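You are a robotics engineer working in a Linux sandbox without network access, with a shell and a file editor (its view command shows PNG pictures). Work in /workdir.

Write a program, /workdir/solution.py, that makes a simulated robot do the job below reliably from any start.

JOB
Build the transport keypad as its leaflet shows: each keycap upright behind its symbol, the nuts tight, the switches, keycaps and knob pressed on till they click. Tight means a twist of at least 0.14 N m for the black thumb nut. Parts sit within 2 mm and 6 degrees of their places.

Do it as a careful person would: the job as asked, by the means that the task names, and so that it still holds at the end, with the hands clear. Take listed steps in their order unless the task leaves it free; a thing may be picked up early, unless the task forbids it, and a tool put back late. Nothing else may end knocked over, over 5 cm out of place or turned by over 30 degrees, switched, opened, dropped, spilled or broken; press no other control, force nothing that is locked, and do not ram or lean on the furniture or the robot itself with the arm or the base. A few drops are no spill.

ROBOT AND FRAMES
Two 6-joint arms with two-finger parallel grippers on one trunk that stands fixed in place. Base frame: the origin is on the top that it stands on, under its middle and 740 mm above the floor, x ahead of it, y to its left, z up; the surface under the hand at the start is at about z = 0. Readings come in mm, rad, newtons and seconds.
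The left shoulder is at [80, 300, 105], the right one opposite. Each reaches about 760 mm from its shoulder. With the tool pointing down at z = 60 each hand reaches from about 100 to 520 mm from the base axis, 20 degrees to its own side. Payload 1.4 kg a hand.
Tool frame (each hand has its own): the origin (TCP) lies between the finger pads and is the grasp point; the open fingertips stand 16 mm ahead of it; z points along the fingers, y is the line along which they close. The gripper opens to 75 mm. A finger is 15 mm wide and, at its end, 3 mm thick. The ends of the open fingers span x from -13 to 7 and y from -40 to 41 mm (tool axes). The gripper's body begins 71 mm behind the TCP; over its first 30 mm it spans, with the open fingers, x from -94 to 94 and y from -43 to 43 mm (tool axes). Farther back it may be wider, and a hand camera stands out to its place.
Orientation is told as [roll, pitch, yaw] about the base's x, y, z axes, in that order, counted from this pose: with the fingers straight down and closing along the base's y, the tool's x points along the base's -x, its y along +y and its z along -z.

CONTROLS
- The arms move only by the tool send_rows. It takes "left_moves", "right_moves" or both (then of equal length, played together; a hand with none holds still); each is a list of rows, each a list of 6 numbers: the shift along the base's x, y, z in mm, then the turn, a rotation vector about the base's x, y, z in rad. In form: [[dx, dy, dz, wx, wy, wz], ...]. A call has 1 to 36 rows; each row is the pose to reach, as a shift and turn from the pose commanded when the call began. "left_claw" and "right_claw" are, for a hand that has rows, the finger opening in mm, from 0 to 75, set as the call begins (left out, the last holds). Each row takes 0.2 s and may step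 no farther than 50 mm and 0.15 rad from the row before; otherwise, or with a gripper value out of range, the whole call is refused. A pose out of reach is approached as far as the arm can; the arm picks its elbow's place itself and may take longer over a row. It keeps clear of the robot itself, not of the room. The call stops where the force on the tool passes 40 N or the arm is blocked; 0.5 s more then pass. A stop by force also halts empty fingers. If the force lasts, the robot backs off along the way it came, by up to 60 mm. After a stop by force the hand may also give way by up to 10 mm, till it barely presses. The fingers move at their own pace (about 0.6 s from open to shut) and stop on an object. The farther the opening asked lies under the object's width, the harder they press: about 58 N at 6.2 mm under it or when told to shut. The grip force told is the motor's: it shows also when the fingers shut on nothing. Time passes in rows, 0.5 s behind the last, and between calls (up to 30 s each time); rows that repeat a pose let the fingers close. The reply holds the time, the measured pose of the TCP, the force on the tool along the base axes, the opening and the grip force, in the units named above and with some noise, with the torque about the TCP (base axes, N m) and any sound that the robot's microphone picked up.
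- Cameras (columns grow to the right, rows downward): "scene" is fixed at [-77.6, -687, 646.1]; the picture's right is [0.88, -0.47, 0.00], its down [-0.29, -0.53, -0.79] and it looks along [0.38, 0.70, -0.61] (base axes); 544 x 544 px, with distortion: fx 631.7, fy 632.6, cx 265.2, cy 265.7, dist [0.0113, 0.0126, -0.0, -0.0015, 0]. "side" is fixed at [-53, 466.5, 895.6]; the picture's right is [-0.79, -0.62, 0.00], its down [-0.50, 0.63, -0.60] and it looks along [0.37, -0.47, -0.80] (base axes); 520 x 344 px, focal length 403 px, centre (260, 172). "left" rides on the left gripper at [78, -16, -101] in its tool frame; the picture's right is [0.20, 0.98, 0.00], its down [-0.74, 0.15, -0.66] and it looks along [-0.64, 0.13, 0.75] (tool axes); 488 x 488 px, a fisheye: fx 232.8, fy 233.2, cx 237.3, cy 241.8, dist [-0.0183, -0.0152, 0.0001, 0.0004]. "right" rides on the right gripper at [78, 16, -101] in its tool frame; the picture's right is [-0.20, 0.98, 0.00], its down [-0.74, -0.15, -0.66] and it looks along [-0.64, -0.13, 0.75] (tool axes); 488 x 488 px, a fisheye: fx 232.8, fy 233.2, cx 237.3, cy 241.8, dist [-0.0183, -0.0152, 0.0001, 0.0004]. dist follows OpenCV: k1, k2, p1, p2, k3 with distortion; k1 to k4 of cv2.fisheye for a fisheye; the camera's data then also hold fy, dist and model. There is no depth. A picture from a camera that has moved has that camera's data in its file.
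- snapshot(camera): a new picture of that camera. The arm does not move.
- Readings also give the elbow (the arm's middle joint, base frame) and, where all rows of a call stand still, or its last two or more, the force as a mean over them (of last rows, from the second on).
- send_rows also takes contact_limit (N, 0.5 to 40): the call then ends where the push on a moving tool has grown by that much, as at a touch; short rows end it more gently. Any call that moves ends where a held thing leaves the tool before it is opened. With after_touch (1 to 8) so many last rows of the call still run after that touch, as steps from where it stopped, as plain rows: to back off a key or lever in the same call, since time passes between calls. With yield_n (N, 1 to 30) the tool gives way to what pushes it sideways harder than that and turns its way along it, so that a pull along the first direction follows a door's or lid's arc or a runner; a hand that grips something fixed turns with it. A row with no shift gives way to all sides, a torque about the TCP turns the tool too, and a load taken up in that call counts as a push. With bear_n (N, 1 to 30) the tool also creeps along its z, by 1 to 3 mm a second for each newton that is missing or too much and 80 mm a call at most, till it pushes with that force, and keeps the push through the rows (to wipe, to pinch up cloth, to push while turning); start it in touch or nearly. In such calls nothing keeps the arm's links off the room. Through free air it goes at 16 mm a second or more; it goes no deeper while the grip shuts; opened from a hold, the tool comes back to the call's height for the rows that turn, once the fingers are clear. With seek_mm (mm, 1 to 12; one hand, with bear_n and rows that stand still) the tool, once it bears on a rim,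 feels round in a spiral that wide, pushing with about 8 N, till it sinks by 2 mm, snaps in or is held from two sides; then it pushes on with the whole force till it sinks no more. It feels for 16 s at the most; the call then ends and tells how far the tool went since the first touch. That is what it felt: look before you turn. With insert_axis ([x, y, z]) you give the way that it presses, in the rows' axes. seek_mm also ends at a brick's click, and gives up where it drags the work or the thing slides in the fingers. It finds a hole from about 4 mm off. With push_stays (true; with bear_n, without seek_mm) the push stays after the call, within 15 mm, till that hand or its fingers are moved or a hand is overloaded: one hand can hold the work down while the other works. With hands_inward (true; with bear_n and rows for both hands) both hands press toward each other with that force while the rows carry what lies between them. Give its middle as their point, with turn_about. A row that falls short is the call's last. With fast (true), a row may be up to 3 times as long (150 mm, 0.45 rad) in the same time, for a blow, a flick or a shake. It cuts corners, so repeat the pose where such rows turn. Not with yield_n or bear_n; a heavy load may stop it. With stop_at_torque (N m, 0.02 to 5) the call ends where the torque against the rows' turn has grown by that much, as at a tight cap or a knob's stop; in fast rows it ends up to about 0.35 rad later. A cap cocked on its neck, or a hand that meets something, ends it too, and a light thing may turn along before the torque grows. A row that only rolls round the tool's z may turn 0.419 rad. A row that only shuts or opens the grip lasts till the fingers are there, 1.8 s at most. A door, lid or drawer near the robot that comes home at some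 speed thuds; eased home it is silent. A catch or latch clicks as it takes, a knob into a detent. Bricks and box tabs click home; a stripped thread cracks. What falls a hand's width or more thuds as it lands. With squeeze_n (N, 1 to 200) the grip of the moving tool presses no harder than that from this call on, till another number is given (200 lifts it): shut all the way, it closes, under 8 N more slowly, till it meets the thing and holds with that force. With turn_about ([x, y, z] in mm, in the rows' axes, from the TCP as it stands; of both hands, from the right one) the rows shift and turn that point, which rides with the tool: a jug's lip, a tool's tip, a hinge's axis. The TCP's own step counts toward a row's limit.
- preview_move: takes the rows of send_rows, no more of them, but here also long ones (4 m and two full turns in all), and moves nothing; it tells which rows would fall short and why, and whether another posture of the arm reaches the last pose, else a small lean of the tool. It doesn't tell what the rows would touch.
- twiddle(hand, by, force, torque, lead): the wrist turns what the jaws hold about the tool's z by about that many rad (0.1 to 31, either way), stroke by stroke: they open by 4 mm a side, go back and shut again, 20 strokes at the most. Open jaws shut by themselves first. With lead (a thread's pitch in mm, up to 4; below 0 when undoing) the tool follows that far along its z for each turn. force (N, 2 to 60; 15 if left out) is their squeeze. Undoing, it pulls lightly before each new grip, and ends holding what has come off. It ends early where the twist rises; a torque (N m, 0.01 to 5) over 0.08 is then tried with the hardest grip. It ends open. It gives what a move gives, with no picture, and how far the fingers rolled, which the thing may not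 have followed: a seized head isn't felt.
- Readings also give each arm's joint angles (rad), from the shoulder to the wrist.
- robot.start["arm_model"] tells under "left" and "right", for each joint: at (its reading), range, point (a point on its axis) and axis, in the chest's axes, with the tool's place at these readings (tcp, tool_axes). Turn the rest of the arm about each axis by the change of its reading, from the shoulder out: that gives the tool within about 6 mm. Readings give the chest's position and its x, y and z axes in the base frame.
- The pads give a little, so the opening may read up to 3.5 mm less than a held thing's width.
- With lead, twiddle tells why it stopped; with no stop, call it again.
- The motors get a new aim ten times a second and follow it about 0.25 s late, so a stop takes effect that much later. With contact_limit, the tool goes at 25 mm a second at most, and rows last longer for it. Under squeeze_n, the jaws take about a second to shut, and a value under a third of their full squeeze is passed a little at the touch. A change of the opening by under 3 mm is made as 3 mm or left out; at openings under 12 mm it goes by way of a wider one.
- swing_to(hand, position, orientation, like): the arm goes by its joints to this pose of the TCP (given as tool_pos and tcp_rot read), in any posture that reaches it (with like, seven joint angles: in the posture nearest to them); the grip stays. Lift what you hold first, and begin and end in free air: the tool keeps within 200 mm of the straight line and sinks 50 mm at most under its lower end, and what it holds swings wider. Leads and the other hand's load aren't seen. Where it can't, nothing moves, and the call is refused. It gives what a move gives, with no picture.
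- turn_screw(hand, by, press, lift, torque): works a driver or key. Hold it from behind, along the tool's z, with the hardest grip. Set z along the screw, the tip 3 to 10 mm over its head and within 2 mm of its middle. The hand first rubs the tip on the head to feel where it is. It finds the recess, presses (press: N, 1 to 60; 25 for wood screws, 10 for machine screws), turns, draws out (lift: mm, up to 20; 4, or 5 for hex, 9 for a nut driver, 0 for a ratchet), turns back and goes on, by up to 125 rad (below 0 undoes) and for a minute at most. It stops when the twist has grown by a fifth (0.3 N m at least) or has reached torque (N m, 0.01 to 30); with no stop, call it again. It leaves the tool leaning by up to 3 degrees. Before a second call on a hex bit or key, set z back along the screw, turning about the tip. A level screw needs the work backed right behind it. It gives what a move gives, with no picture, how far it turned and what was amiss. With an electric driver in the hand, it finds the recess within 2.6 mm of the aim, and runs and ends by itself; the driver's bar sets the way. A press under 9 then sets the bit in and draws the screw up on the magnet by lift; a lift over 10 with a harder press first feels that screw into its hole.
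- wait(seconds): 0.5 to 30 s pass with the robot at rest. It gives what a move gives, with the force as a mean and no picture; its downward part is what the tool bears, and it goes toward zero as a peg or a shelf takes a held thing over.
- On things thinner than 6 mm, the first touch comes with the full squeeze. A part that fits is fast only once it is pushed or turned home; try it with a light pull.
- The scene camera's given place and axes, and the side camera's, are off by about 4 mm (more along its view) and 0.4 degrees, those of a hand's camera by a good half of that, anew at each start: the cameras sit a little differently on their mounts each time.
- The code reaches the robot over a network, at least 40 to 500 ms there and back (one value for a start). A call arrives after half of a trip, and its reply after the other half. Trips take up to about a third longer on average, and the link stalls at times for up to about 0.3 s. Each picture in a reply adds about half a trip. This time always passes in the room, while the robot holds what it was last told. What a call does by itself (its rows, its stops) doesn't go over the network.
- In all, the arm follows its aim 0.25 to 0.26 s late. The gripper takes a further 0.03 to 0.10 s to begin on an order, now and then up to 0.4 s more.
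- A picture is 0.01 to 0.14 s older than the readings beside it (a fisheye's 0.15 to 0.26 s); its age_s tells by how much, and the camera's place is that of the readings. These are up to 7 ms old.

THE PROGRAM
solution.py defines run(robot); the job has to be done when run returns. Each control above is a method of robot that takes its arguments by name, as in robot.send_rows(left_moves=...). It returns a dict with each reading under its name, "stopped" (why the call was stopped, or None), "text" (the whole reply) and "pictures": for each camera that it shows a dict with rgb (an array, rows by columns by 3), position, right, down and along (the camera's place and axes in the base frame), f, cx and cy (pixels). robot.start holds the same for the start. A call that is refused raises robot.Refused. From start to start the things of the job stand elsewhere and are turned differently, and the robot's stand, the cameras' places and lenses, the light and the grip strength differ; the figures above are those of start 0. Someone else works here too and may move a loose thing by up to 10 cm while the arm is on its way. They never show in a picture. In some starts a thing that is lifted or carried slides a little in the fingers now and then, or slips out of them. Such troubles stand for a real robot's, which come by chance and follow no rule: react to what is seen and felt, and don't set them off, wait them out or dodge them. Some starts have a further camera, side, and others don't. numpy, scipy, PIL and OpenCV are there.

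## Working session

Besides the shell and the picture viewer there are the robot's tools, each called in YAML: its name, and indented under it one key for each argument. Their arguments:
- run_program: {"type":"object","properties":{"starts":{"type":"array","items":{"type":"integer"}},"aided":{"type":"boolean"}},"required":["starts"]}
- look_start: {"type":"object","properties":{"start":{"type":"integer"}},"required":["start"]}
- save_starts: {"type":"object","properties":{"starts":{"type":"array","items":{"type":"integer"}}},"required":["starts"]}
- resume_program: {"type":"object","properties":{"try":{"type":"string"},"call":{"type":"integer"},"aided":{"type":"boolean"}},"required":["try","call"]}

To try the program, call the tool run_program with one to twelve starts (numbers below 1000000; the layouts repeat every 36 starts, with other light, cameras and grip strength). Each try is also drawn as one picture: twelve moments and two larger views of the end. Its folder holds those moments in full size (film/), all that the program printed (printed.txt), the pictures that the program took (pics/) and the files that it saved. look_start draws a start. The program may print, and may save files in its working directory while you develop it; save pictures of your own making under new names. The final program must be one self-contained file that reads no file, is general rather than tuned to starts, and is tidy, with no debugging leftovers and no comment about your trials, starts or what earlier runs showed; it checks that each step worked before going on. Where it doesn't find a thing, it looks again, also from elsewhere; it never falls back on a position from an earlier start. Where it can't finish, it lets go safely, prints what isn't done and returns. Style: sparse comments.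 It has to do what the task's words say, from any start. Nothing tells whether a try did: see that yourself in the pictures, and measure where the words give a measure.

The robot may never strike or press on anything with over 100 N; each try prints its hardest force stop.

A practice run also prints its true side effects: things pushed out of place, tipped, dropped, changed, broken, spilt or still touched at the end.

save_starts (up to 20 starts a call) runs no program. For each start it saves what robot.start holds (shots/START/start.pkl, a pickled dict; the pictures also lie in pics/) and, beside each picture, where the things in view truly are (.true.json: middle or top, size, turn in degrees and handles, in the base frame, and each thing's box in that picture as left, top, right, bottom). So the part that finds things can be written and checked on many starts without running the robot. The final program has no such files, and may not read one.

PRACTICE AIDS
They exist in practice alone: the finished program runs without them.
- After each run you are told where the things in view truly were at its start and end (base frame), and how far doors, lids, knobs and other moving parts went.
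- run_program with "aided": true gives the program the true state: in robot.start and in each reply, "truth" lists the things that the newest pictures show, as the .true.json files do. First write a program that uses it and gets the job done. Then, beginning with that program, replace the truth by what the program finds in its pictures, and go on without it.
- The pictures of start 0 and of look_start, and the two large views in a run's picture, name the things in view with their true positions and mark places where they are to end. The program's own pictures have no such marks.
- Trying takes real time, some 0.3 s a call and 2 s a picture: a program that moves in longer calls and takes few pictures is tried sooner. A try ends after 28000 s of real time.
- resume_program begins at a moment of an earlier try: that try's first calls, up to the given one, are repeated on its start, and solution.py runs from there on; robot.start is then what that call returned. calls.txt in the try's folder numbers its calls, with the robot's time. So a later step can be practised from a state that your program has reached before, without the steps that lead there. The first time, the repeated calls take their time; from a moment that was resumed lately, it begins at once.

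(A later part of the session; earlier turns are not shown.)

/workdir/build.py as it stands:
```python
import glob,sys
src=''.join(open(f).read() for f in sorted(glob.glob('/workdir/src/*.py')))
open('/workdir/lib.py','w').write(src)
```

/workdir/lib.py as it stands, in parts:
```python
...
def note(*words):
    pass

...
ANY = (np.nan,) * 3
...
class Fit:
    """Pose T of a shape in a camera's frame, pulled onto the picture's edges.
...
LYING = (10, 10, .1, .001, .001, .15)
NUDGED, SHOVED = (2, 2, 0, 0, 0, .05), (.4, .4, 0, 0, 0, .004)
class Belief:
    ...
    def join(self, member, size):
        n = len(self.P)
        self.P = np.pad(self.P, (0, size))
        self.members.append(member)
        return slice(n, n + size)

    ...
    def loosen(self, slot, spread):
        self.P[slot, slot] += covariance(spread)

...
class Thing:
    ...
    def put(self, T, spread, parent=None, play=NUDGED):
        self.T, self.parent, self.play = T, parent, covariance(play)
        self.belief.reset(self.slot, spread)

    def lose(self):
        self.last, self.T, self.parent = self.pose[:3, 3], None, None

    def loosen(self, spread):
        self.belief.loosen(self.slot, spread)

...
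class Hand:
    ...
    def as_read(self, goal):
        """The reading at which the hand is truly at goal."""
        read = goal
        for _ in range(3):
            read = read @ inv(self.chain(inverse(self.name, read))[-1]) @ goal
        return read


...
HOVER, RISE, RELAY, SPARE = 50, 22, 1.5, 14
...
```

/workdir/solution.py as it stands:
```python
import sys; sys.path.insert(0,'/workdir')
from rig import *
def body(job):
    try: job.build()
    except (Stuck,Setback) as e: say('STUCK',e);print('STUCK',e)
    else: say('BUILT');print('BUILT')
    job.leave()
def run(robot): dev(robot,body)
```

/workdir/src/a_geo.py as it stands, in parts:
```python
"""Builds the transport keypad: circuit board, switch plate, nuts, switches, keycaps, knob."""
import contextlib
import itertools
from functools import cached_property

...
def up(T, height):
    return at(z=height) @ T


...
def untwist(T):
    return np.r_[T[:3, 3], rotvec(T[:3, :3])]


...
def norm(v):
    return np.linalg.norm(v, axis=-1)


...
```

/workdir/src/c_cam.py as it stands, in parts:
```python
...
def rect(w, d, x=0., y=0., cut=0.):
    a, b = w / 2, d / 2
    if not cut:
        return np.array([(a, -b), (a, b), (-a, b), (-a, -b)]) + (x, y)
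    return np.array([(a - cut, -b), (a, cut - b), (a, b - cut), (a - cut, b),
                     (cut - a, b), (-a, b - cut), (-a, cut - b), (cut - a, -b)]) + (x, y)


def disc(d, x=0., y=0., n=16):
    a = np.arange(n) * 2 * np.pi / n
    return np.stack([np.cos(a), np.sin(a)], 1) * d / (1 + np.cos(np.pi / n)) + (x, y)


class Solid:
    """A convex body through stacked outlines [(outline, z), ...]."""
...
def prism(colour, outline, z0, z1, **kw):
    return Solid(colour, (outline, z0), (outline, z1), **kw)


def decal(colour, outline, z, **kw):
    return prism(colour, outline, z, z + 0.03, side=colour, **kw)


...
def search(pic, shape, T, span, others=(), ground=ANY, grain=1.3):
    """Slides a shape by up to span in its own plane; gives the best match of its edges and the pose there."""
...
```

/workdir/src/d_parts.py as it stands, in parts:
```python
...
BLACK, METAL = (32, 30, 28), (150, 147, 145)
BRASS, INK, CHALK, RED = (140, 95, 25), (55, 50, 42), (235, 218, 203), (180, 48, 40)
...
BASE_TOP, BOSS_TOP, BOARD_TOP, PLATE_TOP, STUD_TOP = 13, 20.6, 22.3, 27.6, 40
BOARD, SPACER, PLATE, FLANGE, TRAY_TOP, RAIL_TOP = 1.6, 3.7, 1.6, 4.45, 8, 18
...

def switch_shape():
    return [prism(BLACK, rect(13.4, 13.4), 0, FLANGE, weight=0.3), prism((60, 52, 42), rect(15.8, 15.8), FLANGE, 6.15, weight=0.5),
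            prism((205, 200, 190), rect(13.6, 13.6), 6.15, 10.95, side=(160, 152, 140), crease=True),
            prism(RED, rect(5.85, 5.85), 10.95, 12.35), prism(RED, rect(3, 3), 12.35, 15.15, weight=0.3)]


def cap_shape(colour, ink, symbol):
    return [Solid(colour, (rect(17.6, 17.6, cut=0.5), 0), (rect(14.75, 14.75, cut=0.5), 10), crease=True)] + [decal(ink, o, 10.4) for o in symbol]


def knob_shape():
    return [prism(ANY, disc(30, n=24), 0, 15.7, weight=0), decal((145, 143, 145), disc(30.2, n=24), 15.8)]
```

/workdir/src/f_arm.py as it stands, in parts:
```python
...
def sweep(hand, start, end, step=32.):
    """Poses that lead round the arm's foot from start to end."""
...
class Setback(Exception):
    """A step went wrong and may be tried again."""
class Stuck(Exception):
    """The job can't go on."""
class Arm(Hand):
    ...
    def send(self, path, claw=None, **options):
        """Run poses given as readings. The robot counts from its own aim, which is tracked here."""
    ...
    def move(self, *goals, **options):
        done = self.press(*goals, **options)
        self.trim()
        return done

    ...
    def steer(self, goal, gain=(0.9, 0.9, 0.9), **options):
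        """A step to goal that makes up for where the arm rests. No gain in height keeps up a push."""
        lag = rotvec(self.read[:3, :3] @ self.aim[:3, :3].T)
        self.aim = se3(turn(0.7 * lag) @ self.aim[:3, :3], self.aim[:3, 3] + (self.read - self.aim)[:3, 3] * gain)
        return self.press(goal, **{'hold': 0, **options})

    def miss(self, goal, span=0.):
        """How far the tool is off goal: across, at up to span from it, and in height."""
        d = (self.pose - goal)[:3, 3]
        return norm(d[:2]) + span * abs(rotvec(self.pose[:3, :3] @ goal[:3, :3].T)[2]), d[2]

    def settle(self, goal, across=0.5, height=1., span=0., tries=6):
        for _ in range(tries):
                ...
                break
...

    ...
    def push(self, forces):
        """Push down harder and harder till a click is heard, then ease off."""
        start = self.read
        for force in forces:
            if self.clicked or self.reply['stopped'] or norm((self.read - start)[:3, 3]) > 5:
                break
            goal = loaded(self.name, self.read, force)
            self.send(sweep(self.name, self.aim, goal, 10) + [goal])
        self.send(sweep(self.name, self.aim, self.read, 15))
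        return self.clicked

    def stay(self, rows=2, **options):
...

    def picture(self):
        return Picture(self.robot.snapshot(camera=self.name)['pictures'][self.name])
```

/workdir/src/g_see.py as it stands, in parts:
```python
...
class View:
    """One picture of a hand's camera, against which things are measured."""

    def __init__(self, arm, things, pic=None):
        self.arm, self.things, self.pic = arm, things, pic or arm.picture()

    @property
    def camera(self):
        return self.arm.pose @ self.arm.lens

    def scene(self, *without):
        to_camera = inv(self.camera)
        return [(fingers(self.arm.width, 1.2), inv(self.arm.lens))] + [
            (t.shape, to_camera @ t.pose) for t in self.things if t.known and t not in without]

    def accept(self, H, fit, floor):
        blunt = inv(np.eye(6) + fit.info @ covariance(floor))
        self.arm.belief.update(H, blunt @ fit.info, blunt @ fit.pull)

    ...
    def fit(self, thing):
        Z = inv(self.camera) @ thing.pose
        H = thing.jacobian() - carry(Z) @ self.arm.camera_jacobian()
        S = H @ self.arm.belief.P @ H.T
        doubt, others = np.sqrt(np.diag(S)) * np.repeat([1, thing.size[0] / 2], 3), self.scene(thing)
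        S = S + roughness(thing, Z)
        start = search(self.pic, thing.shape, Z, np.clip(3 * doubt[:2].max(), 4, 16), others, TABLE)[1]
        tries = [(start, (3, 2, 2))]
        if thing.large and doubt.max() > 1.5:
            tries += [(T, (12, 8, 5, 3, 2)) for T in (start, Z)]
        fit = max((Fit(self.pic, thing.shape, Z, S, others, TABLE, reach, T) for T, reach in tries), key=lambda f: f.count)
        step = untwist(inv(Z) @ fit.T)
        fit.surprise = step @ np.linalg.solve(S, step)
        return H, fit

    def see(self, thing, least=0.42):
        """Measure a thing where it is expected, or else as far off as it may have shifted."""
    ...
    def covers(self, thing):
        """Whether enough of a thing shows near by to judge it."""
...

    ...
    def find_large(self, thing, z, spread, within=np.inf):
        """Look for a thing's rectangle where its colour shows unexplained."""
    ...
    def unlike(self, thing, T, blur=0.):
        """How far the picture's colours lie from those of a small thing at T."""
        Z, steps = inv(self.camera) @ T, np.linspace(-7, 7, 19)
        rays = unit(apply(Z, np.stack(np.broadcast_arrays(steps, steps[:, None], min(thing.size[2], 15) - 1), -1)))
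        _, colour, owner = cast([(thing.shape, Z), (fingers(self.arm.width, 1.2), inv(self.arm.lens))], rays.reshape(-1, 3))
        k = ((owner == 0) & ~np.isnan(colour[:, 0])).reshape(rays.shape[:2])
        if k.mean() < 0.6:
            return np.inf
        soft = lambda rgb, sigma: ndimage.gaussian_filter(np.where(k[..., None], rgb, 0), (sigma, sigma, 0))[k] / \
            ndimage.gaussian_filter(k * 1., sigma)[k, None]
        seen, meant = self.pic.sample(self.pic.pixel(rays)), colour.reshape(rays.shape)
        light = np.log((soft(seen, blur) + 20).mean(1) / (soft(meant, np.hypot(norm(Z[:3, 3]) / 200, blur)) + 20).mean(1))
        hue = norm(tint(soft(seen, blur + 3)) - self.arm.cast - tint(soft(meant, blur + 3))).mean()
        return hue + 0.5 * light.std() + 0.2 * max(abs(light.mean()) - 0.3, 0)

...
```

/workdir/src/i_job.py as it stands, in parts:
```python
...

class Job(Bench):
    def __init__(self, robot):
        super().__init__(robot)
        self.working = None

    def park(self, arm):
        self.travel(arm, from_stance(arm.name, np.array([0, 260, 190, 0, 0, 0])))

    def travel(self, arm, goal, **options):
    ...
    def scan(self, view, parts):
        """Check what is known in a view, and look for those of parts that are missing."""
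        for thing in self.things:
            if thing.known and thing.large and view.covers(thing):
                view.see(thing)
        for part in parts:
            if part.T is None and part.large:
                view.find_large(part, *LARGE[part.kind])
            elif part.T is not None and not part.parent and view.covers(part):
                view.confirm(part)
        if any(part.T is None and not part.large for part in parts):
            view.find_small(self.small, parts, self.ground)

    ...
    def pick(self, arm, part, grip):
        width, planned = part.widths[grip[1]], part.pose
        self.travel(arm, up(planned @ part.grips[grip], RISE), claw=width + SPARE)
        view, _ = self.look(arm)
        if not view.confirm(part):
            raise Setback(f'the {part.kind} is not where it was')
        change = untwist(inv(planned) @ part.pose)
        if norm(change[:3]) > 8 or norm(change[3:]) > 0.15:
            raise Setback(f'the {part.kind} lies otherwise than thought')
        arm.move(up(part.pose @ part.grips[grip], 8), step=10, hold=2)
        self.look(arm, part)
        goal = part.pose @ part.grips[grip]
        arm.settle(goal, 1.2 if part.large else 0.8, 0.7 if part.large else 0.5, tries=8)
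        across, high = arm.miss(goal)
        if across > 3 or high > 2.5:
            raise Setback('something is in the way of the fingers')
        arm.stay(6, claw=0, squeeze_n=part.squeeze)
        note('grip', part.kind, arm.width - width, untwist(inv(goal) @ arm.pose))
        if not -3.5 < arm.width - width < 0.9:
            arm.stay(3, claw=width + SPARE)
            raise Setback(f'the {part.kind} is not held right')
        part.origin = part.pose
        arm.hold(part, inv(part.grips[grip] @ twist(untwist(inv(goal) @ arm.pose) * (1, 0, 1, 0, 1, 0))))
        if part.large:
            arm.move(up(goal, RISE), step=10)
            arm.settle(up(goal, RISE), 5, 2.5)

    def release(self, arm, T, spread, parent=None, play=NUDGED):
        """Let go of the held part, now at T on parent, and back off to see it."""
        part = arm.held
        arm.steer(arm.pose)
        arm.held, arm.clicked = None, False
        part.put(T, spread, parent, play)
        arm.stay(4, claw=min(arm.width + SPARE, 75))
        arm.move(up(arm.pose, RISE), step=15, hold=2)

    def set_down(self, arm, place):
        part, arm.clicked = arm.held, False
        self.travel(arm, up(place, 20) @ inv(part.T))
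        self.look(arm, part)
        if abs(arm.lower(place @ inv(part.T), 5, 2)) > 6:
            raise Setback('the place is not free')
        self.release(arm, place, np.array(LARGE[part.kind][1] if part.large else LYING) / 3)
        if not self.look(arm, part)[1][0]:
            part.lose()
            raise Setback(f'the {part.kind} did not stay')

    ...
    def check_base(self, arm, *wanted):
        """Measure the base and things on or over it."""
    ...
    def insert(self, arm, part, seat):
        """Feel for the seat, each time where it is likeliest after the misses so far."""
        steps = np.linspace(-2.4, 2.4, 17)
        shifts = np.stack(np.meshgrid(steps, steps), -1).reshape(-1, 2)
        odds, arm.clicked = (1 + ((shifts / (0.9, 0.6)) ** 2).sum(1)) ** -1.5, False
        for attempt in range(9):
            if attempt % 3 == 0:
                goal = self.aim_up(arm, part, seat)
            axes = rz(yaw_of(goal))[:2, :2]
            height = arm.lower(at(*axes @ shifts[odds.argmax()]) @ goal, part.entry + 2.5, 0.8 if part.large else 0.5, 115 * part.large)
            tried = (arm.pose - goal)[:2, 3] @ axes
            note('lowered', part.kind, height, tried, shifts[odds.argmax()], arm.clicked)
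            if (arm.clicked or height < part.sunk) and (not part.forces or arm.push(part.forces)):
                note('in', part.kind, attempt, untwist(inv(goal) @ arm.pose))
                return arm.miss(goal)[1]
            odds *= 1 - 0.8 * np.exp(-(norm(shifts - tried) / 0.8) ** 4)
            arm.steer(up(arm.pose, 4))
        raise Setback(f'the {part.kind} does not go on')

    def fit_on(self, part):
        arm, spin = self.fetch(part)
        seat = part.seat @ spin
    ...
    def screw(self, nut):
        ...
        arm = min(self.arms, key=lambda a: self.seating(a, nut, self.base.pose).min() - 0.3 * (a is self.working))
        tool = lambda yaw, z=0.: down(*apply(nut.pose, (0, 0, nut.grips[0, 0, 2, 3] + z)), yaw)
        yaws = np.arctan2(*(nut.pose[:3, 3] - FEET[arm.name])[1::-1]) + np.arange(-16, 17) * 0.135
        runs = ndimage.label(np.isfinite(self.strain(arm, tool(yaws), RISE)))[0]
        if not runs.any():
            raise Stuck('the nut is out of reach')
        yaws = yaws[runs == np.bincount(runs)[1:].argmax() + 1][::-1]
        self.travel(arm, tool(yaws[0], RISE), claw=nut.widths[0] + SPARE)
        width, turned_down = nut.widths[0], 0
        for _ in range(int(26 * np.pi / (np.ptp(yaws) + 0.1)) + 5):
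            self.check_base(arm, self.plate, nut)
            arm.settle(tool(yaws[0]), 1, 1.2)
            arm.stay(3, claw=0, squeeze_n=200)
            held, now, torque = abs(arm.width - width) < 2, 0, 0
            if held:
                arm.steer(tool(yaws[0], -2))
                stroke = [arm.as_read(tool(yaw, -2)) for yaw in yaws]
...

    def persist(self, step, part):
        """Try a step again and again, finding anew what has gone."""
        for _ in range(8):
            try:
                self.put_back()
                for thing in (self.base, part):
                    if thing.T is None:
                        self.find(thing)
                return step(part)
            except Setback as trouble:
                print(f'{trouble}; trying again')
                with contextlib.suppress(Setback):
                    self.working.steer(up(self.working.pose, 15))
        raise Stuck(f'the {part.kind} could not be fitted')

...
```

```bash
cd /workdir; for s in 289 297 301; do grep -h '# stroke\|# tight' runs/021_start$s/out.txt | awk '$5=="False"||$4=="tight"||$9<1.9' | cut -c1-110; echo; done; grep -B12 -m1 '# tight' runs/021_start297/out.txt | cut -c1-200; grep -B9 'nut is not held' runs/021_*/out.txt | cut -c10-190
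```

```text
[234 t462] # stroke False 14 31 h 1.46 -0.29 T 0.10 [251.64  -1.66   0.    -0.     0.   -30.77]
[242 t476] # stroke False 18 31 h 1.15 -0.57 T 0 [251.62  -1.98   0.    -0.     0.   -30.93]
[252 t491] # stroke False 0 31 h 0.96 0.41 T 0.29 [247.82  -4.05   0.    -0.     0.   -33.13]
[256 t495] # tight 0.85
[347 t670] # stroke True 30 31 h 1.85 -1.02 T 0 [248.56  -5.11   0.    -0.     0.   -33.71]
[356 t688] # stroke True 30 31 h 1.42 -1.29 T 0 [247.9   -5.25   0.    -0.     0.   -33.48]
[365 t706] # stroke False 13 31 h 0.94 -0.25 T 0.15 [248.53  -5.01   0.    -0.     0.   -33.49]
[375 t718] # stroke False 0 31 h 0.67 -0.55 T 0.06 [247.95  -5.08   0.    -0.     0.   -33.5 ]
[384 t729] # stroke False 1 31 h 0.59 -0.50 T 0.12 [247.62  -4.64   0.    -0.     0.   -33.3 ]
[388 t733] # tight 0.56

[226 t432] # stroke False 13 31 h 1.56 0.50 T 0.09 [236.32  27.28   0.    -0.     0.   -30.92]
[235 t444] # stroke False 1 31 h 1.18 -0.28 T 0.14 [236.15  27.08   0.    -0.     0.   -30.74]
[244 t454] # stroke False 0 31 h 1.07 0.17 T 0.15 [235.44  27.34   0.    -0.     0.   -30.83]
[258 t468] # stroke False 0 31 h 1.06 -0.03 T 0.12 [235.53  26.93   0.    -0.     0.   -30.86]
[262 t472] # tight 1.04
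[350 t652] # stroke True 31 32 h 1.66 0.41 T 0 [232.82  27.25   0.    -0.     0.   -30.55]
[358 t669] # stroke True 31 32 h 1.15 -1.59 T 0 [232.84  27.18   0.    -0.     0.   -30.51]
[369 t686] # stroke False 4 32 h 0.58 0.02 T 0.06 [232.75  27.44   0.    -0.     0.   -30.78]
[378 t696] # stroke False 0 32 h 0.31 0.78 T 0.16 [233.43  27.72   0.    -0.     0.   -30.66]
[382 t700] # tight 0.18

[246 t481] # stroke True 25 26 h 1.66 -0.42 T 0 [ 222.27  -33.64   -0.      0.      0.01 -148.93]
[255 t501] # stroke True 25 26 h 1.15 -1.26 T 0 [ 222.    -33.69   -0.      0.      0.01 -148.82]
[263 t517] # stroke False 8 26 h 0.70 1.05 T 0.13 [ 222.9   -34.37   -0.      0.      0.01 -148.9 ]
[275 t532] # stroke False 1 26 h 0.44 -0.36 T 0.12 [ 222.79  -33.95   -0.      0.      0.01 -148.85]
[284 t543] # stroke False 0 26 h 0.47 -0.11 T 0.13 [ 221.25  -33.26   -0.      0.      0.01 -148.54]
[288 t547] # tight 0.59
[383 t729] # stroke True 30 31 h 1.46 -0.26 T 0 [ 222.1   -33.93   -0.      0.      0.01 -149.32]
[392 t748] # stroke True 30 31 h 0.83 -1.53 T 0 [ 222.83  -34.62   -0.      0.      0.01 -149.84]
[402 t767] # stroke False 13 31 h 0.39 -0.25 T 0.16 [ 222.46  -34.48   -0.      0.      0.01 -150.04]
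[411 t779] # stroke False 0 31 h -0.03 -0.61 T 0.08 [ 223.25  -35.06   -0.      0.      0.01 -150.23]
[415 t783] # tight -0.28

[254 t463] r 1  [334.5 -33.1  50. ] y160.4 t0.2 F [-0.4 -0.1  0.6] Tz 0.02 w 35.20 0.00
[255 t465] r 3 {'n': 200, 'claw': 0.0} [335.2 -32.   50.1] y160.4 t0.4 F [1.  1.  0.9] Tz 0.01 w 20.40 59.40
[256 t466] r 1  [335.3 -32.   50. ] y160.5 t0.4 F [1.4 1.6 1.6] Tz -0.04 w 20.40 59.80
[257 t467] r 31 {'torque': 0.1} [335.7 -32.3  50.3] y158.0 t0.5 F [ 0.4  1.2 -0.8] Tz -0.07 w 20.20 59.70 stopped in row 3 (right hand): the torque grew by the amount asked; the commanded pose is now 
[258 t468] r 5  [335.3 -32.2  50.1] y156.5 t0.5 F [-0.9 -1.2  0.2] Tz 0.12 w 20.20 60.20
[258 t468] # stroke False 0 31 h 1.06 -0.03 T 0.12 [235.53  26.93   0.    -0.     0.   -30.86]
[259 t469] r 1  [335.4 -32.6  50.2] y156.3 t0.5 F [ 0.   0.1 -0.8] Tz 0.15 w 20.20 59.90
[260 t471] r 3 {'claw': 34.7} [335. -33.  50.] y155.6 t0.5 F [-0.5 -0.8 -0.2] Tz 0.01 w 34.20 0.10
[261 t472] r 5  [334.8 -33.2  67.2] y154.8 t0.4 F [ 0.4 -0.5 -1.7] Tz 0.00 w 34.20 0.10
[262 t472]   fit base 0.92 95 s0 [-0.07  0.45 -0.19  0.03 -0.09 -0.06] sd [2.1  2.15 0.55] 0.20s
[262 t472]   fit plate 0.95 177 s0 [-0.18  0.1  -0.04 -0.05 -0.03 -0.07] sd [0.34 0.2  0.32] 0.04s
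[262 t472]   fit nut 0.82 36 s0 [-0.14 -1.33  2.2   0.04 -0.01  0.06] sd [0.22 0.29 0.71] 0.03s
[262 t472] # tight 1.04
start289/out.txt-[238 t468]   fit plate 0.93 128 s1 [ 0.06  0.24  0.08 -0.02 -0.02  0.08] sd [0.35 0.43 0.34] 0.05s
start289/out.txt-[238 t468]   fit nut 0.78 38 s1 [ 1.08 -0.43  1.21  0.02  0.35  0.03] sd [0.3  0.24 0.71] 0.03s
start289/out.txt-[239 t469] r 1  [350.5 -61.7  50.2] y155.4 t0.3 F [ 0.8  1.9 -0.1] Tz -0.01 w 34.30 0.10
start289/out.txt-[240 t470] r 3 {'n': 200, 'claw': 0.0} [350.7 -61.3  50.6] y155.5 t0.2 F [0.9 0.5 0.3] Tz 0.00 w 20.70 50.90
start289/out.txt-[241 t471] r 1  [350.9 -61.6  50.7] y155.6 t0.0 F [3.2 3.  1. ] Tz -0.06 w 20.70 51.00
start289/out.txt-[242 t476] r 31 {'torque': 0.1} [357.2 -56.3  49.7] y19.8 t1.6 F [-1.6 -1.5 -0.8] Tz 0.10 w 0.00 36.70 stopped in row 19 (right hand): the held thing left the tool;
start289/out.txt-[242 t476] # stroke False 18 31 h 1.15 -0.57 T 0 [251.62  -1.98   0.    -0.     0.   -30.93]
start289/out.txt-[243 t476] r 1  [358.6 -55.4  49.4] y19.8 t2.0 F [-0.5 -0.6 -0. ] Tz -0.01 w 0.00 36.60
start289/out.txt-[244 t478] r 3 {'claw': 34.7} [358.7 -55.2  49.3] y19.8 t2.1 F [0.4 0.7 0.1] Tz 0.00 w 35.00 0.10
start289/out.txt:[244 t478] !! the nut is not held right; trying again

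start302/out.txt-[269 t569] r 1  [334.9 -30.8  48.2] y160.2 t0.4 F [1.3 0.8 1. ] Tz -0.03 w 34.80 0.10
start302/out.txt-[270 t570] r 1  [334.8 -30.9  49. ] y160.3 t0.5 F [ 0.1  0.4 -0.9] Tz -0.01 w 34.80 0.00
start302/out.txt-[271 t571] r 1  [335.4 -30.6  50.7] y160.7 t0.0 F [-0.2 -0.3 -0.7] Tz -0.01 w 34.80 0.00
start302/out.txt-[272 t573] r 3 {'n': 200, 'claw': 0.0} [335.3 -30.8  50.7] y160.6 t0.0 F [ 0.7  0.9 -0.1] Tz -0.03 w 20.70 50.10
start302/out.txt-[273 t574] r 1  [335.2 -30.6  50.5] y160.6 t0.0 F [ 0.3 -0.5  0.9] Tz 0.03 w 20.70 50.10
start302/out.txt-[274 t579] r 31 {'torque': 0.1} [340.5 -26.8  49.6] y8.7 t0.9 F [-2.1 -1.9 -0.6] Tz 0.03 w 0.00 38.60 stopped in row 21 (right hand): the held thing left the tool; 
start302/out.txt-[274 t579] # stroke False 20 31 h 1.27 -0.82 T 0 [236.    28.14   0.     0.    -0.   -30.64]
start302/out.txt-[275 t580] r 1  [341.8 -26.   48.9] y8.8 t1.1 F [-0.1 -0.  -0.2] Tz 0.00 w 0.00 38.00
start302/out.txt-[276 t582] r 3 {'claw': 34.7} [342.6 -24.2  50.6] y8.8 t1.3 F [-0.8 -0.4 -0.4] Tz 0.03 w 35.00 0.00
start302/out.txt:[276 t582] !! the nut is not held right; trying again
```

```bash
cd /workdir; python3 - <<'E'
import re,glob,numpy as np
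for f in sorted(glob.glob('runs/021_*/out.txt')):
    t=open(f).read();R={}
    for m in re.finditer(r'\] ([lr]) \d+ \{.torque.*?Tz (\S+) w (\S+) (\S+)\n\[.*?# stroke True \d+ \d+ h (\S+)',t):
        R.setdefault(m[1],[]).append((float(m[2]),float(m[4])))
    print(f[14:17],*['%s n%d Tz %.3f sd %.3f grip %.0f |'%(k,len(r),np.median(r,0)[0],np.std(r,0)[0],np.mean(r,0)[1]) for k,r in R.items()])
E
grep -n 'Tz' runs/020_start259/out.txt | awk '{print $1,$4,$(NF-9),$(NF-8),$(NF-3),$(NF-1),$NF}' | head -0; python3 - <<'E'
import re
t=open('/workdir/runs/020_start259/out.txt').read()
print(' '.join('%s:%s'%(m[1],m[2]) for m in re.finditer(r' y(\S+) t\S+ F .*?Tz (\S+) w 2[01]',t))[:2500])
E
```

```text
288 r n19 Tz 0.050 sd 0.039 grip 58 |
289 r n18 Tz 0.055 sd 0.023 grip 51 |
290 l n9 Tz 0.050 sd 0.030 grip 58 | r n21 Tz 0.020 sd 0.029 grip 58 |
292 r n20 Tz 0.050 sd 0.048 grip 58 |
293 r n20 Tz 0.060 sd 0.130 grip 52 |
296 r n19 Tz 0.050 sd 0.044 grip 58 |
297 r n9 Tz 0.040 sd 0.032 grip 60 | l n9 Tz 0.050 sd 0.029 grip 60 |
298 l n9 Tz 0.040 sd 0.029 grip 59 | r n22 Tz 0.060 sd 0.046 grip 59 |
299 r n19 Tz 0.060 sd 0.057 grip 53 |
301 r n20 Tz 0.045 sd 0.029 grip 55 |
302 r n10 Tz 0.060 sd 0.042 grip 50 | l n9 Tz 0.040 sd 0.029 grip 50 |
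314 r n9 Tz 0.040 sd 0.019 grip 58 | l n9 Tz 0.050 sd 0.027 grip 58 |
```

```bash
cd /workdir; python3 - <<'E'
import re,glob,numpy as np
for f in sorted(glob.glob('runs/021_*/out.txt')):
    t=open(f).read()
    L=[]
    for m in re.finditer(r'\[(\d+) t\d+\] ([lr]) \d+ \{.torque[^\n]*?Tz (\S+) w (\S+) [^\n]*\n(?:[^\n]*Tz (\S+) w[^\n]*\n)?\[[^\n]*?# stroke (\w+) (\d+) \d+ h (\S+) \S+ T \S+ \[([^\]]*)\]\n[^\n]*Tz (\S+)',t):
        if float(m[8])<1.9 and (m[6]=='False' or float(m[3])>.1): L.append('%s%s:%s/%s/%s'%(m[6][0],m[7],m[3],m[5],m[10]))
    print(f[14:17],*L)
E
ls runs/020_start259; sed -n 1,60p runs/020_start259/solution.py
```

```text
288 T31:0.13/None/0.14 F1:-0.10/0.10/0.08 F1:-0.08/0.15/0.03 F13:-0.08/0.17/0.10 F1:-0.09/0.14/0.02 F1:-0.10/0.13/0.02
289 F14:-0.06/0.10/0.04 F18:0.10/None/-0.01 F0:-0.10/0.29/0.16 F13:-0.01/0.15/0.11 F0:-0.06/0.06/0.07 F1:-0.10/0.12/0.02
290 F13:-0.05/0.10/0.08 F1:-0.10/0.13/0.07 F2:-0.01/0.04/0.02 F10:0.00/0.10/0.06
292 F3:-0.09/0.12/0.09 T28:0.23/None/0.09 F0:-0.21/0.20/0.05 F16:0.00/0.11/0.06 F1:0.00/0.22/0.09
293 T32:0.41/None/0.11 F0:-0.11/0.11/0.10 T32:0.47/None/0.19 T32:0.37/None/0.32 F13:-0.02/0.13/0.07 F1:-0.05/0.12/0.06
296 T31:0.14/None/0.14 F0:-0.18/0.07/0.02 F0:-0.13/0.21/0.08 F13:-0.01/0.20/0.09
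297 F13:-0.02/0.09/0.10 F1:-0.08/0.14/0.13 F0:-0.09/0.15/0.09 F0:-0.07/0.12/0.15 F4:0.02/0.06/0.12 F0:-0.03/0.16/0.04
298 F12:-0.08/0.13/0.05 F0:-0.11/0.15/0.06 F0:0.01/0.21/0.07 F9:-0.01/0.14/0.09 F0:-0.08/0.13/0.12 T13:0.25/None/0.09
299 T30:0.27/None/0.09 F1:-0.01/0.28/0.18 F13:-0.06/0.12/0.07 F1:-0.05/0.11/0.10 F9:-0.02/0.21/0.08
301 F8:-0.07/0.13/0.10 F1:-0.04/0.12/0.11 F0:-0.07/0.13/0.07 F13:-0.06/0.16/0.07 F0:-0.10/0.08/0.00
302 F14:-0.03/0.15/0.11 F0:-0.08/0.17/0.14 F20:0.03/None/0.00 T30:0.15/None/0.00 F0:-0.12/0.25/0.21 F3:-0.05/0.12/0.06 F1:-0.06/0.16/0.07
314 F21:0.00/0.11/0.14 F1:-0.02/0.11/0.03 F1:-0.07/0.13/0.01 F3:0.03/0.13/0.12 F0:-0.06/0.19/0.12
calls.txt
film
film.png
out.txt
pics
printed.txt
solution.py
import sys; sys.path.insert(0,'/workdir')
from rig import *
def run(robot):
    log=pickle.load(open('/workdir/runs/018_start259/calls.pkl','rb'))
    k,kw,_=log[233];n='left' if 'left_moves' in kw else 'right'
    f=open('out.txt','w')
    rd=lambda r:se3(Rotation.from_euler('xyz',r[n+'_tcp_rot']).as_matrix()@DOWN,r[n+'_tool_pos'])
    aim=rd(log[0][2])
    for kk,w,r in log[:233]:
        if kk=='send_rows' and n+'_moves' in w:
            row=np.array(w[n+'_moves'][-1]);aim=se3(turn(row[3:])@aim[:3,:3],aim[:3,3]+row[:3])
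            if r['stopped']:aim=rd(r)
    path=[se3(turn(row[3:])@aim[:3,:3],aim[:3,3]+row[:3]) for row in np.array(kw[n+'_moves'])]
    r=robot.send_rows(**{n+'_moves':[[0]*6]*4,n+'_claw':0},squeeze_n=200)
    for i,T in enumerate(path):
        row=np.r_[T[:3,3]-aim[:3,3],rotvec(T[:3,:3]@aim[:3,:3].T)].tolist()
        r=robot.send_rows(**{n+'_moves':[row]*4});aim=T if not r['stopped'] else rd(r)
        s=robot.snapshot(camera=n)
        if i==0: print([t for t in s['truth'] if 'nut' in str(t)],file=f)
        tr=[(t['name'][:8],t.get('centre'),t.get('yaw')) for t in s['truth'] if ('nut' in t['name'] and t['centre'][2]>30) or 'base' in t['name']]
        print(i,'lag',untwist(inv(rd(r))@aim)*(1,1,1,1e3,1e3,1e3),'Tz',r[n+'_ft_torque'][2],'F',r[n+'_force'],r[n+'_width'],r[n+'_grip_force'],tr,extra(r),file=f,flush=True)
        if r['stopped'] or 'crack' in r['text']: break
```

```bash
cd /workdir; n=$(grep -n 'does not go on' runs/021_start296/out.txt | head -1 | cut -d: -f1); grep 'fit switch' <(sed -n "$((n-230)),$((n))p" runs/021_start296/out.txt) | cut -c1-130 | tail -14;  sed -n "$((n)),$((n+32))p" runs/021_start296/out.txt | cut -c1-150
```

```text
[407 t812]   fit switch 0.33 16 s6 [-0.32  2.98  1.34 -3.64  0.34  0.02] sd [0.18 1.   1.3 ] 0.04s
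[407 t812]   fit switch 0.42 21 s2 [ 0.06  4.72 -3.82 14.52  0.08 -0.08] sd [0.21 3.67 4.83] 0.04s
[420 t828]   fit switch 0.60 40 s1 [ 0.02  0.58  0.4  -1.34 -0.06  0.88] sd [0.25 0.28 1.03] 0.04s
[422 t833]   fit switch 0.77 61 s3 [-0.76  3.2   5.9   0.69  0.3   0.32] sd [0.36 0.31 0.32] 0.03s
[424 t836]   fit switch 0.70 58 s3 [-0.64  3.08  5.32  0.74 -0.21  0.88] sd [0.24 0.26 0.29] 0.03s
[428 t844]   fit switch 0.49 24 s1 [-0.32  2.05  2.73 -0.21  0.31 -0.21] sd [0.2  0.48 0.48] 0.04s
[465 t884]   fit switch 0.61 40 s0 [ 0.12 -0.06 -0.67 -0.97 -0.01  0.63] sd [0.24 0.27 1.02] 0.03s
[467 t891]   fit switch 0.81 62 s2 [-2.76 -0.75  4.75  0.65 -0.56 -0.32] sd [0.34 0.35 0.34] 0.03s
[469 t893]   fit switch 0.71 58 s2 [-2.43 -0.69  3.7   0.65 -0.96 -0.44] sd [0.26 0.24 0.31] 0.03s
[474 t901]   fit switch 0.48 28 s26 [-7.06 -1.05  7.94  0.02 -3.59 -0.44] sd [0.48 0.19 0.48] 0.04s
[474 t901]   fit switch 0.41 20 s8 [-1.3   0.21 -3.85 -0.25  1.24 -0.08] sd [1.03 0.19 1.29] 0.04s
[474 t901]   fit switch 0.61 30 s2 [-1.43 -0.48  5.4   0.68 -8.66 -0.09] sd [3.69 0.23 4.82] 0.04s
[510 t941]   fit switch 0.59 33 s12 [-3.05 -0.59  5.5   0.9  -7.05 -0.32] sd [1.24 0.2  2.  ] 0.04s
[545 t975]   fit switch 0.58 27 s1 [ 1.43  0.21 -2.67  0.41 -1.83  0.11] sd [0.85 0.18 1.55] 0.03s
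[575 t1005] !! the switch does not go on; trying again
[576 t1006] l 1  [270.  -65.6  49.9] y28.1 t14.4 F [-2.1  2.9  3.7] Tz -0.02 w 13.00 37.80
[576 t1006] == set_down left [213.67 114.89   7.99  -0.    -0.     4.18] cpu80
[576 t1006] # route 2.68 2.68 30 500
[577 t1009] l 11  [228.4  93.5  22.8] y3.9 t10.1 F [ 2.1 -4.6  8.9] Tz 0.00 w 13.00 38.10
[578 t1009]   fit rack 0.03 5 s4 [ 1.28 -0.55  0.18 -0.01 -0.1  -0.3 ] sd [0.6  0.65 0.62] 0.06s
[578 t1009]   fit rack 0.43 96 s12 [-4.12  0.04 -0.02  0.01  0.03 -8.24] sd [2.09 2.1  0.62] 0.17s
[578 t1009]   fit rack 0.42 100 s15 [ -8.07 -26.8   -0.74  -0.31  -0.05  -8.2 ] sd [8.02 8.03 0.62] 0.17s
[578 t1009]   fit switch 0.82 39 s5 [-0.68 -0.2   1.55  0.18  5.04  0.32] sd [0.61 0.17 1.32] 0.03s
[579 t1011] l 1  [217.4 122.5  23.3] y4.6 t11.6 F [ 3.5 -4.4  5.8] Tz -0.03 w 13.00 37.90
[580 t1012] l 1  [207.7 133.   27.1] y4.0 t14.3 F [-1.  -1.2  0.6] Tz 0.00 w 13.10 38.00
[581 t1013] l 1  [212.8 128.3  29.5] y4.4 t13.9 F [-1.4  1.6 -0.9] Tz -0.03 w 13.10 37.80
[582 t1014] l 1  [217.4 121.2  30. ] y4.4 t12.6 F [-0.6  0.4 -1.2] Tz -0.01 w 13.10 37.90
[583 t1015] l 1  [219.4 116.   32.5] y4.2 t12.0 F [ 2.7 -1.5 -0.3] Tz 0.05 w 13.10 37.80
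[584 t1016] l 1  [218.7 113.8  32.9] y4.0 t11.7 F [ 0.1 -0.1  0. ] Tz -0.06 w 13.10 38.40
[585 t1017] l 1  [217.1 113.9  30.2] y3.7 t12.0 F [ 0.8 -0.9  0.7] Tz -0.01 w 13.10 37.70
[586 t1018] l 1  [217.7 114.9  28.7] y3.9 t11.8 F [-3.3  1.   0.5] Tz 0.01 w 13.10 37.80
[587 t1019] l 1  [218.7 114.8  26.4] y4.1 t11.7 F [ 2.1 -0.6  1.3] Tz 0.00 w 13.10 37.80
[588 t1020] l 1  [218.4 115.3  23.6] y4.6 t11.7 F [ 0.4 -0.5  3.2] Tz 0.01 w 13.10 38.30
[589 t1021] l 1  [218.7 114.9  22.8] y4.2 t11.8 F [-0.4  0.8  5.9] Tz 0.01 w 13.10 37.90
[590 t1022] l 1  [218.3 115.3  23. ] y4.3 t12.0 F [-1.   0.6  4.1] Tz -0.02 w 13.10 38.00
[591 t1024] l 4 {'claw': 27.1} [217.5 116.3  20.8] y4.3 t11.8 F [-0.2  0.3  1.4] Tz 0.01 w 27.10 0.10
[592 t1026] l 5  [215.9 117.2  34. ] y4.4 t12.3 F [-0.1 -0.  -1. ] Tz 0.01 w 27.10 0.00
[593 t1026]   fit rack 0.02 5 s1 [ 0.85 -0.46  0.21 -0.02 -0.09 -0.17] sd [0.64 0.72 0.67] 0.06s
[593 t1026]   fit rack 0.37 85 s66 [-13.8   -2.23  -0.46  -0.12   0.14 -13.46] sd [2.1  2.13 0.67] 0.16s
[593 t1026]   fit rack 0.37 85 s4 [-14.06  -3.38  -0.04  -0.01   0.01 -13.5 ] sd [8.03 8.03 0.67] 0.15s
[593 t1026]   fit switch 0.82 65 s2 [-1.   -0.23 -4.74 -0.2   0.2   0.28] sd [3.58 3.55 0.5 ] 0.04s
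[593 t1026] == fit_on switch cpu81
[593 t1026] == pick left switch ((0), (0)) cpu81
[593 t1026] # route 4.36 4.36 30 500
[594 t1028] l 6 {'claw': 27.1} [211.5 115.6  51.2] y4.8 t0.8 F [ 1.5 -0.8  0.3] Tz -0.02 w 27.10 0.10
[595 t1028]   fit rack 0.02 3 s0 [-0.34  0.13 -0.14 -0.01  0.03  0.06] sd [0.6  0.73 0.66] 0.06s
[595 t1028]   fit rack 0.32 80 s53 [-11.35  -2.4   -0.58  -0.13   0.11 -13.5 ] sd [2.09 2.13 0.66] 0.15s
```

```bash
cd /workdir; cp -r src /tmp/src_021; python3 - <<'E'
def sub(f,*pairs):
    s=open('src/'+f).read()
    for a,b in zip(pairs[::2],pairs[1::2]):
        assert s.count(a)==1,(f,a,s.count(a))
        s=s.replace(a,b)
    open('src/'+f,'w').write(s)
sub('a_geo.py','import contextlib\n','import contextlib\nimport copy\n')
s=open('src/d_parts.py').read()
a=s.index('def switch_shape');b=s.index('def cap_shape')
s=s[:a]+'''def switch_shape():
    housing, light = rect(13.8, 13.8), (205, 200, 188)
    return [Solid(BLACK, (rect(8.5, 8.5), 0), (housing, 5), weight=0), prism((60, 52, 42), rect(15.7, 15.7), 5, 6.15, weight=0.5),
            prism(light, housing, 6.15, 10.6, side=(160, 152, 140), crease=True),
            Solid(light, (housing, 10.6), (rect(11.6, 11.6), 11.7), side=light, crease=True),
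            prism(RED, rect(6, 6), 11.7, 12.5), prism(RED, rect(3, 3), 12.5, 15.15, weight=0.3)]


'''+s[b:]
s=s[:s.index('def knob_shape')]+'''def knob_shape():
    return [prism(ANY, disc(30, n=24), 0, 15.7, weight=0.3), decal(ANY, disc(30.8, n=24), 15.8)]


def shaded(shape):
    """A shape as it looks between the fingers, where its top is the darkest face."""
    shape = copy.deepcopy(shape)
    for s in shape:
        s.colours = s.colours[-1] * np.where(s.N[:, 2:] > 0.9, 0.6, 1)
    return shape

'''
open('src/d_parts.py','w').write(s)
sub('g_see.py',"""        start = search(self.pic, thing.shape, Z, np.clip""","""        shape = shaded(thing.shape) if thing is self.arm.held and not thing.large else thing.shape
        start = search(self.pic, shape, Z, np.clip""",
"fit = max((Fit(self.pic, thing.shape, Z, S","fit = max((Fit(self.pic, shape, Z, S",
"k = ((owner == 0) & ~np.isnan(colour[:, 0])).reshape(rays.shape[:2])","k = (owner == 0).reshape(rays.shape[:2])",
"colour.reshape(rays.shape)\n","np.nan_to_num(colour, nan=125).reshape(rays.shape)\n")
sub('f_arm.py',"""        self.send(sweep(self.name, self.aim, self.read, 15))
        return self.clicked
""","""        self.ease()
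        return self.clicked

    def ease(self, rise=0.):
        \"\"\"Stop pressing on whatever the tool touches.\"\"\"
        self.send(sweep(self.name, self.aim, up(self.read, rise), 15))
""","then ease off.","then stop.",
"""    def picture(self):""","""    @property
    def torque(self):
        return self.reply[self.name + '_ft_torque'][2]

    def picture(self):""")
s=open('src/i_job.py').read()
a=s.index("        width, turned_down = nut.widths[0], 0");b=s.index("    def persist")
s=s[:a]+'''        width, slipping = nut.widths[0], 0
        for _ in range(int(26 * np.pi / (np.ptp(yaws) + 0.1)) + 5):
            self.check_base(arm, self.plate, nut)
            height = nut.T[2, 3] - PLATE_TOP
            arm.settle(tool(yaws[0]), 1, 1.2)
            arm.stay(3, claw=0, squeeze_n=200)
            held, reached, tight = abs(arm.width - width) < 2, 0, False
            if held:
                arm.steer(tool(yaws[0], -2))
                reached, tight = self.stroke(arm, tool(yaws, -2), 2 if height < 2.2 else len(yaws))
                note('stroke', tight, reached, len(yaws), 'h', height, arm.miss(tool(0))[1], 'T', arm.torque, untwist(self.base.pose))
                arm.ease()
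            arm.stay(3, claw=width + SPARE)
            self.base.loosen(NUDGED)
            nut.loosen((0, 0, .5, 0, 0, 0))
            if not held:
                raise Setback('the nut is not held right')
            slipping += (height < 1.8) * (yaws[0] - yaws[reached])
            if tight and height < 3 or slipping > 25:
                arm.move(up(arm.pose, RISE), step=15, hold=2)
                self.check_base(arm, self.plate, nut)
                note('tight', nut.T[2, 3] - PLATE_TOP)
                return
            arm.send([arm.as_read(tool(yaw)) for yaw in (*yaws[reached::-2], yaws[0], yaws[0])], fast=True)
        raise Stuck('the nut does not get tight')

    def stroke(self, arm, poses, rows):
        """Turn a nut through poses, so many rows at a time; gives how far it got and whether it is tight."""
        width, path = arm.width, [arm.as_read(T) for T in poses]
        for first in range(1, len(path), rows):
            done = arm.send(path[first:first + rows])
            torque, reached = arm.torque, min(first + rows, len(path)) - 1
            if torque > TWIST - 0.03 and arm.stay() and torque + arm.torque > 2 * TWIST:
                return reached, True
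            if not done or arm.width < width - 2:
                return reached, False
        return len(path) - 1, False

'''+s[b:]
open('src/i_job.py','w').write(s)
sub('i_job.py',"class Job(Bench):","TWIST = 0.14 + 0.05 + 0.04  # tight, the wrist's own friction and a margin, in N m\n\n\nclass Job(Bench):",
"""        arm.steer(arm.pose)
        arm.held, arm.clicked""","""        arm.ease()
        arm.held, arm.clicked""",
"5, 2)) > 6:","5, 2)) > 6 and place is not part.origin:",
"self.working.steer(up(self.working.pose, 15))","self.working.ease(15)",
"""            arm.stay(3, claw=width + SPARE)
            raise Setback(f'the {part.kind} is not held right')""","""            arm.stay(3, claw=width + SPARE)
            part.lose()
            raise Setback(f'the {part.kind} is not held right')""",
"""        odds, arm.clicked = (1 + ((shifts / (0.9, 0.6)) ** 2).sum(1)) ** -1.5, False
""","""        odds, pushes, arm.clicked = (1 + ((shifts / (0.9, 0.6)) ** 2).sum(1)) ** -1.5, 0, False
""",
"""            odds *= 1 - 0.8 * np.exp(-(norm(shifts - tried) / 0.8) ** 4)
            arm.steer(up(arm.pose, 4))
""","""            odds *= 1 - 0.8 * np.exp(-(norm(shifts - tried) / 0.8) ** 4)
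            arm.ease(6)
            pushes += height < part.sunk
            if pushes > 2 or arm.miss(goal)[1] < -2:
                break
""",
"""            if thing.known and thing.large and view.covers(thing):
                view.see(thing)
""","""            if thing.known and thing.large and view.covers(thing) and not view.see(thing) and thing in self.trays:
                was, thing.T = thing.T, None
                view.find_large(thing, TRAY_TOP, LYING, 0.7)
                if thing.T is None:
                    thing.put(was, np.array(LYING) / 3)
""")
E
python3 build.py; grep -n "pushes > 2" -B14 -A3 src/i_job.py
```

```text
202-        odds, pushes, arm.clicked = (1 + ((shifts / (0.9, 0.6)) ** 2).sum(1)) ** -1.5, 0, False
203-        for attempt in range(9):
204-            if attempt % 3 == 0:
205-                goal = self.aim_up(arm, part, seat)
206-            axes = rz(yaw_of(goal))[:2, :2]
207-            height = arm.lower(at(*axes @ shifts[odds.argmax()]) @ goal, part.entry + 2.5, 0.8 if part.large else 0.5, 115 * part.large)
208-            tried = (arm.pose - goal)[:2, 3] @ axes
209-            note('lowered', part.kind, height, tried, shifts[odds.argmax()], arm.clicked)
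210-            if (arm.clicked or height < part.sunk) and (not part.forces or arm.push(part.forces)):
211-                note('in', part.kind, attempt, untwist(inv(goal) @ arm.pose))
212-                return arm.miss(goal)[1]
213-            odds *= 1 - 0.8 * np.exp(-(norm(shifts - tried) / 0.8) ** 4)
214-            arm.ease(6)
215-            pushes += height < part.sunk
216:            if pushes > 2 or arm.miss(goal)[1] < -2:
217-                break
218-        raise Setback(f'the {part.kind} does not go on')
219-
```

```bash
cd /workdir; python3 - <<'E'
s=open('src/i_job.py').read()
s=s.replace("if pushes > 2 or arm.miss(goal)[1] < -2:","if pushes > 2:")
open('src/i_job.py','w').write(s)
E
python3 build.py; grep -B7 -A1 'slipped' runs/021_start293/out.txt runs/018_start278/out.txt -h | cut -c1-230
```

```text
[46 t117] l 5  [337.6  36.6  38.3] y8.0 t0.9 F [-0.6  0.8 -6.3] Tz -0.02 w 35.50 51.60
[47 t118] l 1  [338.2  37.1  46.6] y8.3 t1.0 F [-3.1  2.  -7.4] Tz 0.04 w 35.50 52.10
[48 t118] l 1  [339.6  36.9  48.2] y8.2 t0.8 F [ 4.  -1.7 -7. ] Tz -0.04 w 35.50 52.30
[49 t119] l 1  [339.9  37.1  51.4] y8.2 t0.4 F [ 1.4 -1.  -6. ] Tz 0.01 w 35.50 51.90
[49 t119] == set_down left [ 160.  -30.    0.   -0.   -0. -120.] cpu48
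[49 t119] # route 2.00 2.00 30 330
[50 t122] l 33  [256.1  79.6  74.4] y-6.4 t0.9 F [ 0.1  0.6 -1. ] Tz 0.05 w 0.00 39.00 stopped in row 10 (left hand): the held thing left the tool; the commanded pose is now the measured one
[50 t122] !! the base slipped out; trying again
[51 t122] l 1  [256.5  79.   87.3] y-6.3 t0.9 F [ 0.3 -0.1 -0.2] Tz -0.02 w 0.00 39.00
--
[118 t223] l 1  [379.6 393.3  29.7] y-90.2 t0.2 F [0.8 1.2 0.4] Tz -0.01 w 63.00 0.00
[119 t224] l 1  [380.6 393.3  31.4] y-90.6 t0.1 F [4.6 0.3 0.1] Tz 0.00 w 63.00 0.10
[120 t226] l 6 {'n': 30, 'claw': 0.0} [380.3 392.6  31.7] y-90.6 t0.2 F [1.4 0.1 0. ] Tz 0.01 w 49.60 30.30
[120 t226] # grip plate -0.40 [-0.26  0.49  0.2   0.04 -0.23  0.09]
[121 t228] l 5  [380.  393.6  52.9] y-90.7 t0.3 F [ 1.1  0.3 -1.7] Tz 0.03 w 49.60 30.60
[121 t228] # route 2.00 2.00 70 500
[122 t231] l 36  [383.1 387.1  87.9] y-90.7 t0.6 F [-3.1  0.1 -1.6] Tz -0.03 w 9.30 0.00 stopped in row 5 (left hand): the held thing left the tool; the commanded pose is now the measured one
[122 t231] !! the plate slipped out; trying again
[123 t232] l 1  [382.9 386.4  99.8] y-90.9 t0.3 F [-0.6 -0.6 -1.4] Tz 0.01 w 0.00 39.80
--
[709 t1146] r 1  [ 298.4 -272.4   26.5] y-69.0 t0.3 F [-0.9 -0.8  0.5] Tz -0.02 w 31.00 0.00
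[710 t1147] r 1  [ 298.1 -272.5   26.3] y-68.7 t0.1 F [-0.4 -0.6  0.4] Tz 0.00 w 31.00 0.00
[711 t1148] r 1  [ 297.8 -272.5   26.8] y-68.8 t0.0 F [ 2.  -1.6  0. ] Tz 0.03 w 31.00 0.10
[712 t1150] r 6 {'n': 30, 'claw': 0.0} [ 298.1 -272.4   27.4] y-68.9 t0.2 F [ 0.7 -0.4 -0. ] Tz 0.01 w 17.00 29.70
[712 t1150] # grip white 0.10 [-0.12  0.41 -0.38  0.15  0.08 -0.08]
[712 t1150] # route 9.00 9.00 70 500
[713 t1155] r 25  [234.  -77.6  89.2] y23.6 t0.4 F [-0.4  0.  -0.4] Tz 0.00 w 0.00 0.00 stopped in row 17 (right hand): the held thing left the tool; the commanded pose is now the measured one
[713 t1155] !! the white slipped out; trying again
[714 t1155] r 1  [233.9 -77.8 100.8] y23.6 t0.6 F [ 0.4 -0.3 -0.3] Tz 0.02 w 0.00 0.00
--
[76 t173]   fit board 0.30 139 s5 [-4.66  1.26 -0.51 -3.88  3.15  0.85] sd [ 3.52  1.09 10.4 ] 0.24s
[77 t176] l 5  [191.1  21.1  64.1] y-119.6 t12.4 F [ 3.1 -0.4  1. ] Tz 0.45 w 49.40 27.60
[78 t176]   fit base 0.71 183 s14 [-0.11 -1.61  0.19 -0.01  0.09 -0.42] sd [0.47 0.45 0.4 ] 0.08s
[78 t176]   fit board 0.28 132 s32 [-5.03  1.49  0.38 -5.09  1.67  0.7 ] sd [1.07 1.06 2.29] 0.26s
[78 t176]   fit board 0.30 137 s22 [-5.28  0.83  1.18 -4.05  2.16  0.92] sd [1.36 1.06 3.42] 0.27s
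[78 t176]   fit board 0.30 138 s7 [-5.37  0.86  1.39 -4.58  2.24  0.97] sd [ 3.52  1.1  10.42] 0.26s
[79 t180] l 1  [166.5  37.6  49.3] y-122.3 t12.4 F [ 1.2 -2.9  0.4] Tz -0.06 w 3.50 0.00 stopped in row 1 (left hand): the held thing left the tool; the commanded pose is now the measured one
[79 t180] !! the board slipped out; trying again
[80 t180] l 1  [166.2  37.7  61.5] y-122.3 t12.4 F [-0.2  0.9 -1. ] Tz -0.04 w 0.00 37.40
```

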